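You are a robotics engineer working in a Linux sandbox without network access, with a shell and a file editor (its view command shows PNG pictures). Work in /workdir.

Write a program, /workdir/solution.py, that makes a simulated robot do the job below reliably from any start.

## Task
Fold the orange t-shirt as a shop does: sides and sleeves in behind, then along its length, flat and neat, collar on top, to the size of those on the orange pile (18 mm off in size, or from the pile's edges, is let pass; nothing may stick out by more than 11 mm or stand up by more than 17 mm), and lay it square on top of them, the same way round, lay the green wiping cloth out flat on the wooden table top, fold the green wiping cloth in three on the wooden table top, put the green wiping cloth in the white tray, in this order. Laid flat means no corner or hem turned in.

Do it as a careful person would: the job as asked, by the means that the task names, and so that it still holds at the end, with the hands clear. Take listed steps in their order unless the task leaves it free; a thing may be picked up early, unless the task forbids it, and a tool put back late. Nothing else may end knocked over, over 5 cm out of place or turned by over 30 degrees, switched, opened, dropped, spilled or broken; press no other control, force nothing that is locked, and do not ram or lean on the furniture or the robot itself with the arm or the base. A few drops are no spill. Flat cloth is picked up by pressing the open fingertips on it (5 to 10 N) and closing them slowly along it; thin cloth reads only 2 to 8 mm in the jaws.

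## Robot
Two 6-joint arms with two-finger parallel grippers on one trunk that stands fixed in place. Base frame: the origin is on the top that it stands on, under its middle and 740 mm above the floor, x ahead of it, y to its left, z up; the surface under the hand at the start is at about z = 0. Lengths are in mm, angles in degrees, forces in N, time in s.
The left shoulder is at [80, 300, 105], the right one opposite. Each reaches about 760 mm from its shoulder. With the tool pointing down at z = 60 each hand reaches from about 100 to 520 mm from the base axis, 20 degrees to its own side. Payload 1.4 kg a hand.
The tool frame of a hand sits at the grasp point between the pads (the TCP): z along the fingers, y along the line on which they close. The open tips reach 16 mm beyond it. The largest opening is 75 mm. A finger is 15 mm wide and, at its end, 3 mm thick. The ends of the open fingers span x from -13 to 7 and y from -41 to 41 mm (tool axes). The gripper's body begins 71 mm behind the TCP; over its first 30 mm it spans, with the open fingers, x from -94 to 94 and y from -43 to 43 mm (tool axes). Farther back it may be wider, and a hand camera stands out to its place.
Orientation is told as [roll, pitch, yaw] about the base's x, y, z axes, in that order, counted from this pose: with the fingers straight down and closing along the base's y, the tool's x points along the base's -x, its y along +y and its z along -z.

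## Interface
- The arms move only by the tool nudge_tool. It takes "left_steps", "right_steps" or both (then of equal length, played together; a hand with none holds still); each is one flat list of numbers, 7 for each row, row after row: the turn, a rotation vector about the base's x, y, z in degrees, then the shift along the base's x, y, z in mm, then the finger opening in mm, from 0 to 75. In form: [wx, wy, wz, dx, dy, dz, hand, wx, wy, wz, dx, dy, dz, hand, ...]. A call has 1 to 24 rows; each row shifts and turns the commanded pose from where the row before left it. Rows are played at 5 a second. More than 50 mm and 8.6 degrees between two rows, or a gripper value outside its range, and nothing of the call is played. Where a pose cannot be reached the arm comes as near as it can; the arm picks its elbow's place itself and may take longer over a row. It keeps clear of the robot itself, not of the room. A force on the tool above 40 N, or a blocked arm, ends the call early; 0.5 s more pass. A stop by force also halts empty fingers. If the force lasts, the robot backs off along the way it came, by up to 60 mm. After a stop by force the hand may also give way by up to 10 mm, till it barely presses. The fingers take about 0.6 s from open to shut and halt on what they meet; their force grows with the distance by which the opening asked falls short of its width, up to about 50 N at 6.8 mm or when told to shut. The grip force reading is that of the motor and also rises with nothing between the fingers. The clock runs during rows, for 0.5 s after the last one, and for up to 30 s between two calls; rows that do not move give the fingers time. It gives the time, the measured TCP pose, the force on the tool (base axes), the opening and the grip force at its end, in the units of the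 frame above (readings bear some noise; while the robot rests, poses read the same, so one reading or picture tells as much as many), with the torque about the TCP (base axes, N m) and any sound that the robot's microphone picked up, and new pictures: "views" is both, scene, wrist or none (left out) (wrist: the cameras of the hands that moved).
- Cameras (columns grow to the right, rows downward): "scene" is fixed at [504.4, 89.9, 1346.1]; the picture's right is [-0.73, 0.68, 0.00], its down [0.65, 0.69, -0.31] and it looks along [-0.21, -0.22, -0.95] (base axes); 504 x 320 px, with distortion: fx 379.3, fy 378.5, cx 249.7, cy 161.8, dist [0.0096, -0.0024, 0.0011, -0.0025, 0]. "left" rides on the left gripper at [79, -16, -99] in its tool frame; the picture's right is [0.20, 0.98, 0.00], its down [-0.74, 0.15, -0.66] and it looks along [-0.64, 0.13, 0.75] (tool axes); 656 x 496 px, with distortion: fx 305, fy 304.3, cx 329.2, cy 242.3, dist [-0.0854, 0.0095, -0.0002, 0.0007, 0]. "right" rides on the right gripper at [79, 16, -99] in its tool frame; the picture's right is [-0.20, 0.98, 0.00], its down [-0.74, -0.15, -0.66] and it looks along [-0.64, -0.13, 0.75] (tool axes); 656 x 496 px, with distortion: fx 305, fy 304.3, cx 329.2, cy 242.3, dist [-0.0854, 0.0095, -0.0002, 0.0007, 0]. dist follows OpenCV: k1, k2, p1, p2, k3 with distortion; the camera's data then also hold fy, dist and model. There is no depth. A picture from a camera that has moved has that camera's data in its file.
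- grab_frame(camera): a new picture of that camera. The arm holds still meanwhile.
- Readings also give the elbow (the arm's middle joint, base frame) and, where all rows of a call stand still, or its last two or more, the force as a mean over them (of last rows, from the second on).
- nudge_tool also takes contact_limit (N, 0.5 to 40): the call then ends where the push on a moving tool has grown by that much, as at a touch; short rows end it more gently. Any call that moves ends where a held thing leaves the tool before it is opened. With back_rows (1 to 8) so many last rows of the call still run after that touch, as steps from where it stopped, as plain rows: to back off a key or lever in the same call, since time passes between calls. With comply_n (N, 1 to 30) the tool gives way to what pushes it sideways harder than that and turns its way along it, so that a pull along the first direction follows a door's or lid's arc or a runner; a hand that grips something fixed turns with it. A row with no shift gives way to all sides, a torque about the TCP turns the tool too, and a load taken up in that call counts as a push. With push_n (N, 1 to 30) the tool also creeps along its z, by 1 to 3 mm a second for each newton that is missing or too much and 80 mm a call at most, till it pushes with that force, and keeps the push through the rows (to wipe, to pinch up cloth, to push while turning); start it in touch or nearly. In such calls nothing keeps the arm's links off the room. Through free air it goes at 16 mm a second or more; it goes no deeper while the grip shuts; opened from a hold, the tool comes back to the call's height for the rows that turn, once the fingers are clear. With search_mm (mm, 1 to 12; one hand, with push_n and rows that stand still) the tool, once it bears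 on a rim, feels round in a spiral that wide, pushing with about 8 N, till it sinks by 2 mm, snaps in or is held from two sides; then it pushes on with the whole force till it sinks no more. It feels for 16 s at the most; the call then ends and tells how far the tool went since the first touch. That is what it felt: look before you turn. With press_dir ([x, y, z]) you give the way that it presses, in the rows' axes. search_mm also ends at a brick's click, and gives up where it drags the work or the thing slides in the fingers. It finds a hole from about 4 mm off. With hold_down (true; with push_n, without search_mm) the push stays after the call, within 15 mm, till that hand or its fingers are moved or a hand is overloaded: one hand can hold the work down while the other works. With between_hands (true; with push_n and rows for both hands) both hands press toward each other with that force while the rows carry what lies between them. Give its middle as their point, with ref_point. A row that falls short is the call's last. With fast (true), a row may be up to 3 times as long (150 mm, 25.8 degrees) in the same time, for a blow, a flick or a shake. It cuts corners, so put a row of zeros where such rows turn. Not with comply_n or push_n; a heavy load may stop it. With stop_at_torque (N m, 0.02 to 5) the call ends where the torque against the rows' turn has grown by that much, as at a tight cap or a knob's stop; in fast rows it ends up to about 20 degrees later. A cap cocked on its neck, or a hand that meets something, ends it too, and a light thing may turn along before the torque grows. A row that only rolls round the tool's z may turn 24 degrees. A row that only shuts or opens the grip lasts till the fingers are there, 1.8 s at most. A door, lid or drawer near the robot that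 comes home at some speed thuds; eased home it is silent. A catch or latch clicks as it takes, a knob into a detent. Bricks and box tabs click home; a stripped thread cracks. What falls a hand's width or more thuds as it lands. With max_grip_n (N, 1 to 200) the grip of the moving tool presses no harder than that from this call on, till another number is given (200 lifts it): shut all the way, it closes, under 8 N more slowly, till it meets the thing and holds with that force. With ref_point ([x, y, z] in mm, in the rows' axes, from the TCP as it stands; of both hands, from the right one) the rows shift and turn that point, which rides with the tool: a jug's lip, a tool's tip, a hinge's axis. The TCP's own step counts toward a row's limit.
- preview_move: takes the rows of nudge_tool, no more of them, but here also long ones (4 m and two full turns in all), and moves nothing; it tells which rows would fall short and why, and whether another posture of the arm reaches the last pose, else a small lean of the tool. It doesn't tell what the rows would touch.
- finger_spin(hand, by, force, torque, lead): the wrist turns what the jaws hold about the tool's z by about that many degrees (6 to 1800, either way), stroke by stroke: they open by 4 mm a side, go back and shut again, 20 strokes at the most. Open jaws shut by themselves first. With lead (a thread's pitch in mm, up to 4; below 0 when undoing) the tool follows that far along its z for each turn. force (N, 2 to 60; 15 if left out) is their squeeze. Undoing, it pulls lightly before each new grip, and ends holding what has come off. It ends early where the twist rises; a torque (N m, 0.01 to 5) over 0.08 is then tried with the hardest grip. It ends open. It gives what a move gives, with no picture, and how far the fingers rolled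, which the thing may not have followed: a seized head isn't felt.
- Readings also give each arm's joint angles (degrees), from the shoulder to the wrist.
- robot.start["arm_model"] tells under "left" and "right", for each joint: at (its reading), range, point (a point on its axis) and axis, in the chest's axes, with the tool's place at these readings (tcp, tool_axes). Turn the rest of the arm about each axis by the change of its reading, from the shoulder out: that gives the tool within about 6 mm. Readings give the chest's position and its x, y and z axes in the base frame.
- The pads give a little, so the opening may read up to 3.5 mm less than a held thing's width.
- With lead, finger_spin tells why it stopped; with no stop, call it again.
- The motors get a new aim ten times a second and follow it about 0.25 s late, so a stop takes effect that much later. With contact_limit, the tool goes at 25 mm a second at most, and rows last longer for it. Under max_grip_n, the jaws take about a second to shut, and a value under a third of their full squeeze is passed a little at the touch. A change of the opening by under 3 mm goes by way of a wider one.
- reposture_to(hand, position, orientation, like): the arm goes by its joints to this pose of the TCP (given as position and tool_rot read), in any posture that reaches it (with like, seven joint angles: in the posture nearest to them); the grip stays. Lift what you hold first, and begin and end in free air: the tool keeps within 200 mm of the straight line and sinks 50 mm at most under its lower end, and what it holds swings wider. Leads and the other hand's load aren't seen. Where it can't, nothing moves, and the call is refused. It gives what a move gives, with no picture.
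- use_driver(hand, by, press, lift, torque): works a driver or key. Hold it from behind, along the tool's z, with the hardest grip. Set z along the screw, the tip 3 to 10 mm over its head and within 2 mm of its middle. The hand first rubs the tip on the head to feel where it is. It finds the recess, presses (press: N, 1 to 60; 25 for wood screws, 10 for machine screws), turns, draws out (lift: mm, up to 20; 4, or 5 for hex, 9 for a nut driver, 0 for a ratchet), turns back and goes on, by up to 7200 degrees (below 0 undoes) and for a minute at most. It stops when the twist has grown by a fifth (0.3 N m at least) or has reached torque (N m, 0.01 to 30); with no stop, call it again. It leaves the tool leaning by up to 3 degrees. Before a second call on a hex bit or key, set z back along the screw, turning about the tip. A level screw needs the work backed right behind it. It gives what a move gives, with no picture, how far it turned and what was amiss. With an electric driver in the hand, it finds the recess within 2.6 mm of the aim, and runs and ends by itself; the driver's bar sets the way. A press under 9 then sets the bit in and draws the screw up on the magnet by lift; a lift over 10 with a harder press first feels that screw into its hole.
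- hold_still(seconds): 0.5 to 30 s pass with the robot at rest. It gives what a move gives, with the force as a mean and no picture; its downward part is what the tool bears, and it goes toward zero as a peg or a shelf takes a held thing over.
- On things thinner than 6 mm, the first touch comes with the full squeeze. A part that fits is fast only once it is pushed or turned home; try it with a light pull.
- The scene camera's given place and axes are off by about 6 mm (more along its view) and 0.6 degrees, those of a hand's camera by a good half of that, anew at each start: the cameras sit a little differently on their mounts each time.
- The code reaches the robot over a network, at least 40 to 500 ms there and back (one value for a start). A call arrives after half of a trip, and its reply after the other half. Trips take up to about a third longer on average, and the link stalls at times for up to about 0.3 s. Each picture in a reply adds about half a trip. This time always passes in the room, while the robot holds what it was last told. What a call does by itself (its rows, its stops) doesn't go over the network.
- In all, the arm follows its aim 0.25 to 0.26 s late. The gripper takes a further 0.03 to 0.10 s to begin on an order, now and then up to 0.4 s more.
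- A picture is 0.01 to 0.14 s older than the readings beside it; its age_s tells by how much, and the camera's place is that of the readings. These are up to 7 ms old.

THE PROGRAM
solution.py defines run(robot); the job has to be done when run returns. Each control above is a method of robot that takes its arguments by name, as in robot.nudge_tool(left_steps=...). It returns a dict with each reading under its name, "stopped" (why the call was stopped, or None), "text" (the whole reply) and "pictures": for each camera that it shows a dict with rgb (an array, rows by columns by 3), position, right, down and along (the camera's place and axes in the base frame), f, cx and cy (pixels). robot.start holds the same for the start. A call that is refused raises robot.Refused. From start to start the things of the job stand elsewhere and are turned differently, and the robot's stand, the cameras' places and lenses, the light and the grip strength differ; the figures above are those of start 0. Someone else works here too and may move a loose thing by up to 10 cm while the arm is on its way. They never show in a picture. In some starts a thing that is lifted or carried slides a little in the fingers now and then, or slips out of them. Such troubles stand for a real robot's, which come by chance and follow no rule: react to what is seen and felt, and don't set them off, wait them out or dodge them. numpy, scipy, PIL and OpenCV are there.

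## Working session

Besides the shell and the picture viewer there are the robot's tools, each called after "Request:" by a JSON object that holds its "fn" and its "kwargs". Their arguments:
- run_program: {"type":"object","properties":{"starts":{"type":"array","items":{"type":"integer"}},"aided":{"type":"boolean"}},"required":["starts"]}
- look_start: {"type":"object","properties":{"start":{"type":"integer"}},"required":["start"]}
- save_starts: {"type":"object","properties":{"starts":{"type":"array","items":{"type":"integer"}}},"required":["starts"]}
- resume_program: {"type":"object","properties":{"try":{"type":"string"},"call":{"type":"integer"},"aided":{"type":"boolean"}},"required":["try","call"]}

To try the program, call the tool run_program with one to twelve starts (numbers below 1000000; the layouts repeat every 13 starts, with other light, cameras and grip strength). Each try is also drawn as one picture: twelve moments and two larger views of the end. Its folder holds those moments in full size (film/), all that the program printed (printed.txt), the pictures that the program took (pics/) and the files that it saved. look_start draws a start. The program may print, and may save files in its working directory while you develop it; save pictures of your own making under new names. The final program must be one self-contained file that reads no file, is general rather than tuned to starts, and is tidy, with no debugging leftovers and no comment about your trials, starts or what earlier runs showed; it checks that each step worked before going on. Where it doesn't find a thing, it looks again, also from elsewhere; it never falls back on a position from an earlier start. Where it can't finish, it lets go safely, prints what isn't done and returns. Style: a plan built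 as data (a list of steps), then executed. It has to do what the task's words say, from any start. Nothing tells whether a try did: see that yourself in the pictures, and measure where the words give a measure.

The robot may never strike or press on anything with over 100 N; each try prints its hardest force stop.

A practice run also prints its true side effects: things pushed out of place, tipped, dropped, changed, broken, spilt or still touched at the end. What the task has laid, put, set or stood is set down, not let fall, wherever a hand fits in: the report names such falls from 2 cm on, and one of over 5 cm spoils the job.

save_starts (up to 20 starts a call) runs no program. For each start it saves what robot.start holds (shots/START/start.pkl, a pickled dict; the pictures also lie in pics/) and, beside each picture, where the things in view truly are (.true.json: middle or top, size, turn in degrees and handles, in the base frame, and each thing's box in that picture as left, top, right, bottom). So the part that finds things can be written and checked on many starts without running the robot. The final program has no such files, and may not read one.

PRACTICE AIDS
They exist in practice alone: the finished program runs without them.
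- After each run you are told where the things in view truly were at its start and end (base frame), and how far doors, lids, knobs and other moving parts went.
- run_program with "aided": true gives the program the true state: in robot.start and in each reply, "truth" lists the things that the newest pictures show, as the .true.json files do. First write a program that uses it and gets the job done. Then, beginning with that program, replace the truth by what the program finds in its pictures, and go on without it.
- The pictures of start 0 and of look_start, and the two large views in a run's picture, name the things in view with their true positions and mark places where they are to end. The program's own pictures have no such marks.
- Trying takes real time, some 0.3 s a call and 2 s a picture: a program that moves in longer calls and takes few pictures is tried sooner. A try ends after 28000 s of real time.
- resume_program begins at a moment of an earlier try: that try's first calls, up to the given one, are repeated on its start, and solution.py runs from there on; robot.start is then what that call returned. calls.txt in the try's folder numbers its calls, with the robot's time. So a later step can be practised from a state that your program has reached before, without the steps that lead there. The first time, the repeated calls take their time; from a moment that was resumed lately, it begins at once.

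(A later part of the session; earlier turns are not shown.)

```bash
cd /workdir && wc src/*.py && cat src/g_green.py
```

```text
   165    913   7174 src/a_kin.py
    61    356   3043 src/b_cam.py
   252   1496  13020 src/c_rig.py
   332   2203  18362 src/d_see.py
   103    475   6578 src/dev.py
    21     59   1784 src/e10.py
    24     94   1624 src/e11.py
    74    249   4830 src/e12.py
    15     56   1292 src/e13.py
    15     43    905 src/e14.py
    15     37    888 src/e15.py
     9     14    342 src/e16.py
    56    170   3593 src/e2.py
    40    113   2375 src/e3.py
    40    119   2799 src/e4.py
    69    228   4659 src/e5.py
    47    134   3207 src/e6.py
    12     29    771 src/e7.py
    67    278   5613 src/e8.py
    15     31    904 src/e9.py
   393   2445  19216 src/e_hand.py
   276   1940  14312 src/f_shirt.py
   428   3129  23713 src/g_green.py
    65    298   2479 src/h_plan.py
    90    355   6540 src/x1.py
   101    412   6852 src/x2.py
  2785  15676 156875 total


# --------------------------------------------------------- the green cloth

CLOTH_LONG, CLOTH_SHORT = 378.0, 247.0
CLOTH_AREA = CLOTH_LONG * CLOTH_SHORT
TRAY_OUTLINE = ((90, 155), (-90, 155))
TRAY_RIM = 25.0
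THIN = Touch(outside=10, thickness=2, scoop=8, force=7, lead=1.5, least=1.4)
THIRDS = Touch(outside=12, thickness=4.5, scoop=14, force=6, lead=2.5, least=2.0)
G.update(margin=30.0, drop=12.0, opening=24.0, slide=25.0, roll=35.0, pitch=38.0, speed=260.0, fold_drop=18.0, over=8.0, rock=(25, -18, 8), rock_back=(), keep=True, short=0.5, thirds=THIRDS, tray_drag=0, turn_kept=False)
G.update(radius=26, crest=12, back=-4, side=0, rock=())


class Tip:
    """A convex point of an outline, and the heading in which it points."""

    def __init__(self, patch, xy, normal=None):
        behind = patch.points[np.linalg.norm(patch.points - xy, axis=1) < 55].mean(axis=0)
        self.xy, self.normal = xy, heading_of(xy - behind) if normal is None else normal


def tips_of(patch):
    """The tips of an outline with their angles."""
    ring = ndimage.gaussian_filter1d(patch.outline, 1.2, axis=0, mode="wrap")
    back, ahead = np.roll(ring, 10, axis=0) - ring, np.roll(ring, -10, axis=0) - ring
    cosines = (back * ahead).sum(axis=1) / np.linalg.norm(back, axis=1) / np.linalg.norm(ahead, axis=1)
    angles = np.where(patch.distance(ring + (back + ahead) / 2) < 0, np.degrees(np.arccos(np.clip(cosines, -1, 1))), 180)
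    sharpest = (angles < 145) & (angles == ndimage.minimum_filter1d(angles, 25, mode="wrap"))
    return [(Tip(patch, xy), angle) for xy, angle in zip(ring[sharpest], angles[sharpest])]


def hem_across(picture, cloth, start, heading):
    """How clearly a thin dark line runs over the cloth, from near `start` and about along `heading`."""
    shade, best = np.log(cv2.GaussianBlur(picture.rgb[..., 1].astype(np.float32), (0, 0), 0.6) + 6), 0.0
    local = np.stack(np.meshgrid(np.arange(18, 110, 2.0), np.arange(-20, 21, 1.5)), axis=-1)
    for swing in range(-20, 21, 2):
        xy = (start + local @ Frame(start, heading + swing).axes).reshape(-1, 2)
        pixels = picture.project(np.column_stack([xy, np.full(len(xy), CLOTH_Z)]))
        strips = ndimage.uniform_filter1d(ndimage.map_coordinates(shade, pixels.T[::-1], order=1).reshape(local.shape[:2]), 7, axis=1)
        inside = cloth.distance(xy).reshape(strips.shape) < -5
        dips = (np.minimum(strips[:-8], strips[8:]) - strips[4:-4]) * (inside[:-8] & inside[8:])
        best = max(best, np.percentile(dips, 40, axis=1).max())
    return best


def green_in(picture):
    found = picture.patches("green", CLOTH_Z, 4000)
    return found[0] if found else None


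def find_green(rig, job):
    """Looks at the green cloth with the right arm swung away from it."""
    def parking():
        return PARKED_AHEAD if job.green_at is None or job.green_at[1] < -470 else PARKED

    for _ in range(2):
        used = parking()
        cloth = seek(rig, green_in, "the green cloth", used)
        job.green_at = cloth.centre
        if parking() is used:
            break
    return cloth


def tip_grips(rig, side, cloth, tip, layers=1, line=None):
    """The pinches on a tip that the arm can make, as (cost, grip, the arm's skeleton), cheapest first.

    `line` is the heading from the right hand to the left one; pinches that close across it are preferred.
    """
    arm, found = rig.arms[side], []
    radial, touch = arm.outward(tip.xy), THIN._replace(thickness=THIN.thickness + 1.5 * (layers - 1))
    if side == "left" and np.linalg.norm(tip.xy - rig.arms["right"].base[:2]) < 150:
        return found
    for heading in radial + np.arange(-110.0, 111, 10):
        skew = wrap(heading + 90 - tip.normal, 180)
        grip = TipGrip(cloth, tip.xy, tip.normal, tip.normal + skew, heading, touch, G["margin"])
        if grip.edge is None:
            break
        jaws = rig.offsets.to_arm(side, grip.jaws)
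        if np.linalg.norm(jaws - arm.base[:2]) < 140 + 50 * max(math.cos(math.radians(heading - radial)), 0):
            continue
        (lean, _), room = pinching_tilt(rig, side, grip)
        if room > 5:
            cost = 0.6 * abs(skew) if line is None else 0.3 * abs(skew) + 0.6 * min(abs(wrap(heading - line - 180)), 110)
            cost += 0.7 * lean + 0.6 * max(abs(skew) - 50, 0) + 0.05 * abs(heading - radial)
            found.append((cost, grip, rig.skeleton(side, Pose(at_height(jaws, 20), tool_axes(heading, lean)))))
    return sorted(found, key=lambda choice: choice[0])


def pair_grips(choices):
    """The cheapest of both hands' choices that keep the arms apart; None if there are none."""
    for left, right in sorted(((a, b) for a in choices["left"] for b in choices["right"]), key=lambda pair: pair[0][0] + pair[1][0]):
        if spatial.distance.cdist(left[2], right[2]).min() > 121:
            return {"left": left[1], "right": right[1]}
    return None


def near_corners(cloth, heading):
    return {side: Tip(cloth, cloth.outermost(heading + 135 * sign), heading + 135 * sign) for side, sign in HANDED.items()}


def bluntness(cloth, heading):
    """How much cloth lies just behind its outermost point toward a heading; a whole corner gives 1."""
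    reach = cloth.points @ along(heading)
    return np.count_nonzero(reach > reach.max() - 25) * cloth.grid.cell ** 2 / 920


def edge_grips(rig, cloth, tips):
    """A pinch on each hand's tip; None if the arms cannot make them."""
    line = heading_of(tips["left"].xy - tips["right"].xy)
    return pair_grips({side: tip_grips(rig, side, cloth, tip, 1 + (bluntness(cloth, tip.normal) > 1.6), line) for side, tip in tips.items()})


class Pair:
    """Both hands, holding the ends of an edge that they turn square to `heading`, if one is given.

    They lean forward, and inward by the angle `inward` from that. The hands in `across` turn till they close across the edge.
    """

    def __init__(self, rig, grips, inward, across, heading=None):
        starts = {side: rig.aim[side].tip[:2] for side in SIDES}
        line = starts["left"] - starts["right"]
        self.rig, self.inward, self.heading = rig, inward, heading_of(line) - 90 if heading is None else heading
        self.centre, self.width = (starts["left"] + starts["right"]) / 2, np.linalg.norm(line)
        self.slant, self.turns = wrap(heading_of(line) - 90 - self.heading), {}
        for side, grip in grips.items():
            radial, relative = rig.arms[side].outward(starts[side]), wrap(grip.heading - self.heading - self.slant)
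            self.turns[side] = radial + wrap(grip.heading - radial), (90 * np.sign(relative - 8) - relative - self.slant) * (side in across)
        log("lay", "slant", round(self.slant), "width", round(self.width), {s: np.round(t) for s, t in self.turns.items()})  #dev

    def poses(self, centre, z, width, pitch, share=1.0, slope=0.0):
        """With a slope, the edge rises toward the right hand by so many degrees."""
        frame, goals, (span, rise) = Frame(centre, self.heading + self.slant * (1 - share)), {}, width * along(slope)
        for side, sign in HANDED.items():
            xy, arm, (heading, spin) = frame.place(0, sign * span / 2), self.rig.arms[side], self.turns[side]
            heading = np.clip(heading + spin * share, arm.outward(xy) - 102, arm.outward(xy) + 102)
            room = max(np.linalg.norm(xy - arm.base[:2]) - 130, 0) / 3.5
            toward = frame.heading - self.inward * sign
            if self.inward < 30 and side == "left":
                room = max(xy[0] - 190, 35) / 2.5
            elif self.inward < 30:
                toward = min(toward, arm.outward(xy) + 28)
            tool = pitched(tool_axes(heading), toward, min(pitch, room))
            goals[side] = self.rig.tilted(side, xy, z + max(-sign * rise, 0), tool, 0)
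        return goals

    def follow(self, rows, speed):
        carry(self.rig, {side: [row[side] for row in rows] for side in SIDES}, speed=speed)


def lay_by_two(rig, mat, grips, way, across):
    """Lifts the cloth between both hands, draws it taut and lays it along the mat: away from the robot or, with way -1, toward it.

    Rocking the taut edge unrolls the sides. A wide hold is laid at a slant, which keeps the left arm off its near corners.
    Gives the width of the hold.
    """
    pair = Pair(rig, grips, 20 if way > 0 else 35, across, mat.heading)
    width, pitch = np.clip(pair.width - 12, min(pair.width + 6, 175), 385), G["pitch"] if way > 0 else G["roll"]
    log("way", way, "across", list(across))  #dev

    def course(width):
        """How far the cloth hangs down from hands that far apart; where they hang it up, and where they begin and end to lay it."""
        wide = np.clip((width - 250) / 40, 0, 1)
        depth = CLOTH_LONG + (CLOTH_SHORT - CLOTH_LONG) * wide - 22
        far = Frame(mat.place(depth - 158 + 25 * wide, 110 + 25 * wide), mat.heading + 13 * wide)
        stations = (45 - depth, -depth - 65 + 25 * wide, 0) if way > 0 else (45 - depth, 48, -depth - 7)
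        return depth, *(rig.offsets.to_arm("right", far.place(u, -width / 2)) for u in stations)

    depth, aloft, _, _ = course(width)
    pair.follow([pair.poses(pair.centre + (aloft - pair.centre) * ease(t), 25 + depth * min(1, 1.4 * t) ** 0.8, width, pitch * t, ease(t))
                 for t in np.linspace(0, 1, 9)[1:]], 320)
    for _ in range(12):
        width += 16
        pair.follow([pair.poses(course(width)[1], depth + 25, width, pitch)], 150)
        reached = np.linalg.norm(rig.read("left").tip - rig.read("right").tip)
        log("taut", round(width), round(reached))  #dev
        if width - reached > 19 or reached > 370:
            break
    width = min(width, reached + 8)
    depth, aloft, first, last = course(width)
    pair.heading = heading_of(way * (last - first))
    slopes = np.repeat([*(G["rock"] if way > 0 else G["rock_back"]), 0], 2)
    pair.follow([pair.poses(aloft, depth + 25, width - 8, pitch, slope=slope) for slope in slopes] + [pair.poses(first, depth + 25, width, pitch)] * 2, 320)
    heights = np.interp(np.linspace(0, 1, 11), (0, 0.3, 1), (depth + 20, depth - 45, G["drop"] + rig.contact("left", last)))
    pair.follow([pair.poses(first + (last - first) * t, z, width, pitch) for t, z in zip(np.linspace(0, 1, 11), heights)], G["speed"])
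    snap(rig, "laid") if SEE else None; [wrist(rig, s, "glaid") for s in SIDES if SEE and way < 0]  #dev
    grips["left"].heading = sum(pair.turns["left"])
    return width


def free_corner(picture, cloth, held, other):
    """The corner to take next, of a cloth that was laid from a wide hold at these two points.

    Laid from a diagonal, it lies doubled and shows two tips. Only the upper one opens it; its hem runs on over the lower layer.
    """
    line, spread = Frame(held, heading_of(other - held)), cloth.area / CLOTH_AREA
    check(spread > 0.3, "the green cloth is twisted")
    if spread > (0.61 if np.linalg.norm(other - held) > 350 else 0.54):
        return Tip(cloth, cloth.outermost(line.heading - 135), line.heading - 135)
    bays = [bay for bay in cloth.bays() if bay[0] > 12 and line.local(bay[2])[:, 1].max() < -70]
    if not bays:
        xy = cloth.outermost(line.heading - 90)
        check(line.local(xy)[1] < -90, "the green cloth shows no free corner")
        return Tip(cloth, xy)
    _, notch, tips = max(bays, key=lambda bay: bay[0])
    log("hems", [(line.local(xy).round().tolist(), round(1000 * hem_across(picture, cloth, notch, heading_of(notch - xy)))) for xy in tips])  #dev
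    return Tip(cloth, max(tips, key=lambda xy: hem_across(picture, cloth, notch, heading_of(notch - xy)) - 2e-5 * line.local(xy)[0]))


def next_corner(rig, mat, heading):
    """The right hand lets go of a wide hold and takes a free corner next to that in the left hand, which has this heading."""
    held, other = (rig.read(side).tip[:2] + rig.offsets.at(side, rig.read(side).tip)[0] for side in SIDES)
    let_go(rig, {"right": mat.heading - 50}, G["opening"], G["slide"])
    rig.park({"right": PARKED["right"]})
    carry(rig, {"left": [rig.tilted("left", rig.aim["left"].tip[:2], rig.aim["left"].tip[2], tool_axes(heading), 0)]})
    picture = rig.look("scene")
    cloth = green_in(picture)
    check(cloth is not None, "the green cloth is not in sight")
    log("next", held, round(cloth.area / CLOTH_AREA, 2), other)  #dev
    tip = free_corner(picture, cloth, held, other)
    grips = pair_grips({"left": [(0, None, rig.skeleton("left", rig.aim["left"]))],
                        "right": tip_grips(rig, "right", cloth, tip, 1, heading_of(held - tip.xy))})
    check(grips, "the green cloth's free corner is out of reach")
    log("took", tip.xy.round().tolist())  #dev
    pinch(rig, cloth, {"right": grips["right"]}, False)
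    return grips["right"]


def lay_out(rig, mat, grips, way, across):
    """Lays the cloth from both grips, and again from the next corner as long as the hold is a wide one."""
    for again in (True, True, True, False):
        if lay_by_two(rig, mat, grips, way, across) < 275 or not again:
            break
        grips["right"], way, across = next_corner(rig, mat, grips["left"].heading), 1, SIDES if G["turn_kept"] else ["right"]
    let_go(rig, {side: mat.heading + sign * (50 if way > 0 else 150) for side, sign in HANDED.items()}, G["opening"], G["slide"])


def trail(rig, grip):
    """The right hand hangs the cloth from its grip and trails it over the table. Gives the cloth, its tail end and their length."""
    length = math.hypot(CLOTH_LONG, CLOTH_SHORT)
    first, last = np.array([325.0, 20.0]), np.array([285.0, -560.0])
    carry(rig, {"right": [rig.pose("right", grip.pose.tip[:2], 120, grip.heading, 0)]}, speed=300)
    stop = rig.travel({"right": rig.pose("right", (grip.pose.tip[:2] + [420, -220]) / 2, length - 60, None, 0)})
    stop = stop or rig.travel({"right": rig.pose("right", first, length, None, 0)})
    check(stop is None, stop)
    carry(rig, {"right": [rig.pose("right", first + (last - first) * t, 16 + (length - 16) * (1 - t) ** 1.1, None, 0)
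                          for t in np.linspace(0, 1, 9)[1:]]}, speed=320)
    grip.heading = rig.arms["right"].outward(last)
    grip.normal = grip.heading - 90
    kite = green_in(rig.look("scene"))
    check(kite is not None, "the trailed cloth is not in sight")
    head = rig.read("right").tip[:2] + rig.offsets.at("right", last)[0]
    end = kite.outline[np.argmax(np.linalg.norm(kite.outline - head, axis=1))]
    log("tail", end, round(np.linalg.norm(end - head)))  #dev
    return kite, Tip(kite, end), np.linalg.norm(end - head)


def take_heap(rig, cloth, tray):
    """The right hand takes the sharpest tip of a heap, or else its middle; it keeps away from the tray's rim."""
    def from_rim(xy):
        return np.abs((np.abs(tray.frame.local(xy)) - [tray.length / 2, tray.width / 2]).max(axis=-1)) if tray else 999

    choices = [(angle - 0.25 * np.linalg.norm(tip.xy - cloth.centre) + 0.1 * cost, grip) for tip, angle in tips_of(cloth)
               if tip.xy[1] > -700 and from_rim(tip.xy) > 100 for cost, grip, _ in tip_grips(rig, "right", cloth, tip, 3)[:1]]
    if choices:
        grip = min(choices, key=lambda choice: choice[0])[1]
        close_on(rig, cloth, {"right": grip}, False)
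        if rig.read("right").opening > THIN.least:
            return grip
        let_go(rig, {"right": grip.normal}, 22, 8)
    middle = cloth.points[np.argmax(np.minimum(-cloth.distance(cloth.points), from_rim(cloth.points) - 35))]
    heading = rig.arms["right"].outward(middle)
    grip = MiddleGrip(middle + 22 * along(heading + 90), heading + 90, 44, heading, THIN)
    pinch(rig, cloth, {"right": grip}, False)
    return grip


def open_up(rig, job, cloth):
    """Lays a heap out from two opposite corners, so that it shows its other two.

    The tail of the trailed cloth is a corner; trailed from there, its tail is the opposite corner.
    """
    grip = take_heap(rig, cloth, job.tray)
    for enough in (385, 360, 330, 0):
        kite, tail, length = trail(rig, grip)
        side = "left" if length > enough and tip_grips(rig, "left", kite, tail, 2) else "right"
        options = tip_grips(rig, side, kite, tail, 2)
        check(options, "the green cloth's tail is out of reach")
        if side == "right":
            let_go(rig, {"right": -90})
            grip = options[0][1]
        pinch(rig, kite, {side: options[0][1]}, False)
        if side == "left":
            return lay_out(rig, job.mat, {"left": options[0][1], "right": grip}, 1, [])
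    raise Setback("the left hand cannot reach the green cloth's tail")


def lay_flat(rig, job):
    """Hangs the cloth from its near corners and draws it out on the mat; one that does not open that way is opened up anew.

    Laid away from the robot, its near corners come out whole; laid toward the robot from these, all of them do.
    """
    cloth = find_green(rig, job)
    spread, corners = cloth.area / CLOTH_AREA, near_corners(cloth, job.mat.heading)
    span, blunt = np.linalg.norm(corners["left"].xy - corners["right"].xy), max(bluntness(cloth, tip.normal) for tip in corners.values())
    grips = spread > min(0.42 + 0.12 * len(job.lays), 0.8) and span > 120 and len(job.lays) < 9 and edge_grips(rig, cloth, corners)
    log("green", cloth.centre, round(spread, 2), [t.xy.round().tolist() for t in corners.values()], round(span), round(blunt, 2), job.lays, bool(grips))  #dev
    job.green_at = job.mat.origin
    if not grips:
        job.lays = []
        return open_up(rig, job, cloth)
    way = -1 if spread > 0.75 and abs(span - CLOTH_SHORT + 9) < 18 and blunt < 1.44 and job.lays[-1:] != [-1] else 1
    job.lays, job.smoothings = job.lays + [way], job.smoothings + (way < 0)
    pinch(rig, cloth, grips, False)
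    lay_out(rig, job.mat, grips, way, SIDES)


def lies_as_oblong(rig, job, share, slack):
    """The cloth's frame if it lies along the mat with whole corners, its full width and a share of its length; else None."""
    cloth = find_green(rig, job)
    frame, length, width = box_frame(cloth, job.mat.heading)
    gap = cloth.distance([frame.place(u * length / 2, v * width / 2) for u in (-1, 1) for v in (-1, 1)]).max()
    blunt = max(bluntness(cloth, frame.heading + corner) for corner in (45, 135, 225, 315))
    flaws = (abs(length * CLOTH_SHORT / width - CLOTH_LONG * share) + 3, abs(width - CLOTH_SHORT), gap - 8, 25 * (blunt - 1),
             250 * (1 - cloth.area / length / width))
    log("oblong", round(share, 2), slack, job.mat.local(frame.origin), round(frame.heading), round(length), round(width), np.array(flaws))  #dev
    return frame if max(flaws) < slack else None


def lies_spread(rig, job, slack=26):
    """Whether the cloth lies open on the mat, where both hands can fold it."""
    frame = lies_as_oblong(rig, job, 1, slack)
    return (frame is not None and abs(frame.heading - job.mat.heading) < 8 + slack
            and np.all(np.abs(job.mat.local(frame.origin) - [-10, 15]) < np.array([26, 42]) + slack))


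def lies_flat(rig, job):
    return lies_spread(rig, job, np.interp(job.smoothings, (1, 5), (12, 20)))


def lies_folded(rig, job):
    return lies_as_oblong(rig, job, 1 / 3, 30) is not None


def folded_in_reach(rig, job):
    frame = lies_as_oblong(rig, job, 1 / 3, 30)
    if frame is None:
        return False
    left, right = (np.linalg.norm(frame.place(-30, 100 * sign) - rig.arms[side].base[:2]) for side, sign in HANDED.items())
    return left < 525 and right > 200


def fold_in_three(rig, job):
    """Both hands lift the near edge and drape the cloth on its far third, out and back."""
    cloth = find_green(rig, job)
    frame, length, _ = box_frame(cloth, job.mat.heading)
    grips = edge_grips(rig, cloth, near_corners(cloth, frame.heading))
    check(grips, "the green cloth's near corners are out of reach")
    pinch(rig, cloth, grips, False)
    pair, third = Pair(rig, grips, 35, SIDES), (length - 10) / 3
    held = np.mean([frame.local(grip.jaws)[0] for grip in grips.values()]) + length / 2
    fold, floor = length - third, rig.contact("left", frame.origin)
    log("held at", round(held))  #dev

    def poses(u, z):
        share = min((u - held) / (0.8 * fold - held), 1)
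        return pair.poses(pair.centre + (u - held) * frame.axes[0], floor + z, pair.width + 10 * min(3 * share, 1), G["roll"] * share, ease(share))

    crest = fold + G["crest"]
    way_out = [(u, 12 + u - held) for u in np.linspace(held + 8, crest - 20, 6)] + [(crest + 25, crest - held - 18)]
    pair.follow([poses(u, z) for u, z in way_out + [(length + G["over"], third - held + 8)] * 2], 170)
    snap(rig, "out"); [wrist(rig, s, "fout") for s in SIDES]  #dev
    end = fold + held + G["back"], G["fold_drop"]
    pair.follow([poses(u, z) for u, z in ((length - 25, third - held - 8), (end[0] + 22, end[1] + 14), end)], 130)
    settle(rig, poses(*end), frame.heading)
    [wrist(rig, s, "flaid") for s in SIDES]  #dev
    let_go(rig, {side: frame.heading + 150 * sign for side, sign in HANDED.items()}, G["opening"], G["slide"])
    [wrist(rig, s, "ffreed") for s in SIDES]  #dev


def draw_near(rig, job):
    """Presses on the folded cloth's near edge and tows it toward the robot."""
    frame, length, _ = box_frame(find_green(rig, job), job.mat.heading)
    start, end = frame.place(26 - length / 2, 0), np.array([314.0, -221.0])
    slide(rig, "right", [(start + (end - start) * t, frame.heading) for t in np.linspace(0, 1, 7)], 150)


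def find_tray(rig):
    """The tray, and the pictures in which it was seen; the left arm may hide a part of it in each."""
    tray, xy, pictures = Block("white", TRAY_OUTLINE, 0.0, TRAY_RIM), TABLE.points(), []
    within = (xy[..., 0] > 90) & (xy[..., 1] < 440) & (np.linalg.norm(xy - rig.arms["left"].base[:2], axis=2) < 600)

    def tray_in(picture):
        pictures.append(picture)
        white = np.any([seen.mapped(seen.score["white"] > 0, 20) & seen.mapped(seen.bright > 80, 20) for seen in pictures], axis=0)
        wood = np.any([seen.mapped(seen.wood, 20) for seen in pictures], axis=0) & ~white
        if len(pictures) < 2 or tray.search(white & within, wood, np.arange(-44, 45, 4)) < 0.35:
            return None
        align(tray, [Sighting(seen, "white") for seen in pictures])
        return tray

    return seek(rig, tray_in, "the tray", PARKED_RIGHT), pictures


def into_tray(rig, job):
    """Both hands lift the folded cloth by its near corners and draw it out in the tray."""
    job.tray, cloth = find_tray(rig)[0], find_green(rig, job)
    frame, length, _ = box_frame(cloth, job.mat.heading)
    berth = Berth(job.tray, 4.0, TRAY_RIM + 4, (-6, -10))
    berth.survey(rig, 60, {"right": -117})
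    grips = {side: CornerGrip(cloth, frame, -length / 2, side, 40, 28, G["thirds"]) for side in SIDES}
    pinch(rig, cloth, grips, False)
    hand_over(rig, grips, frame, length, berth, G["tray_drag"], 14, {"left": tool_axes(0, -20), "right": tool_axes(0)})
    let_go(rig, {side: job.tray.frame.heading + 90 * sign for side, sign in HANDED.items()}, 22, 8)
    inspect_tray(rig, job)  #dev


def is_in_tray(rig, job):
    """Whether the green cloth lies wholly inside the tray's rim, about as large as when it was folded."""
    if job.tray is None:
        return False
    tray, pictures = find_tray(rig)
    seen = [cloth for cloth in map(green_in, pictures) if cloth is not None]
    check(seen, "the green cloth is not in sight")
    beyond = max((np.abs(tray.frame.local(cloth.outline)) - [tray.length / 2, tray.width / 2]).max() for cloth in seen)
    log("beyond the tray", round(beyond), tray.pose, [round(3 * cloth.area / CLOTH_AREA, 2) for cloth in seen])  #dev
    return beyond < 8 and max(cloth.area for cloth in seen) < 0.45 * CLOTH_AREA
```

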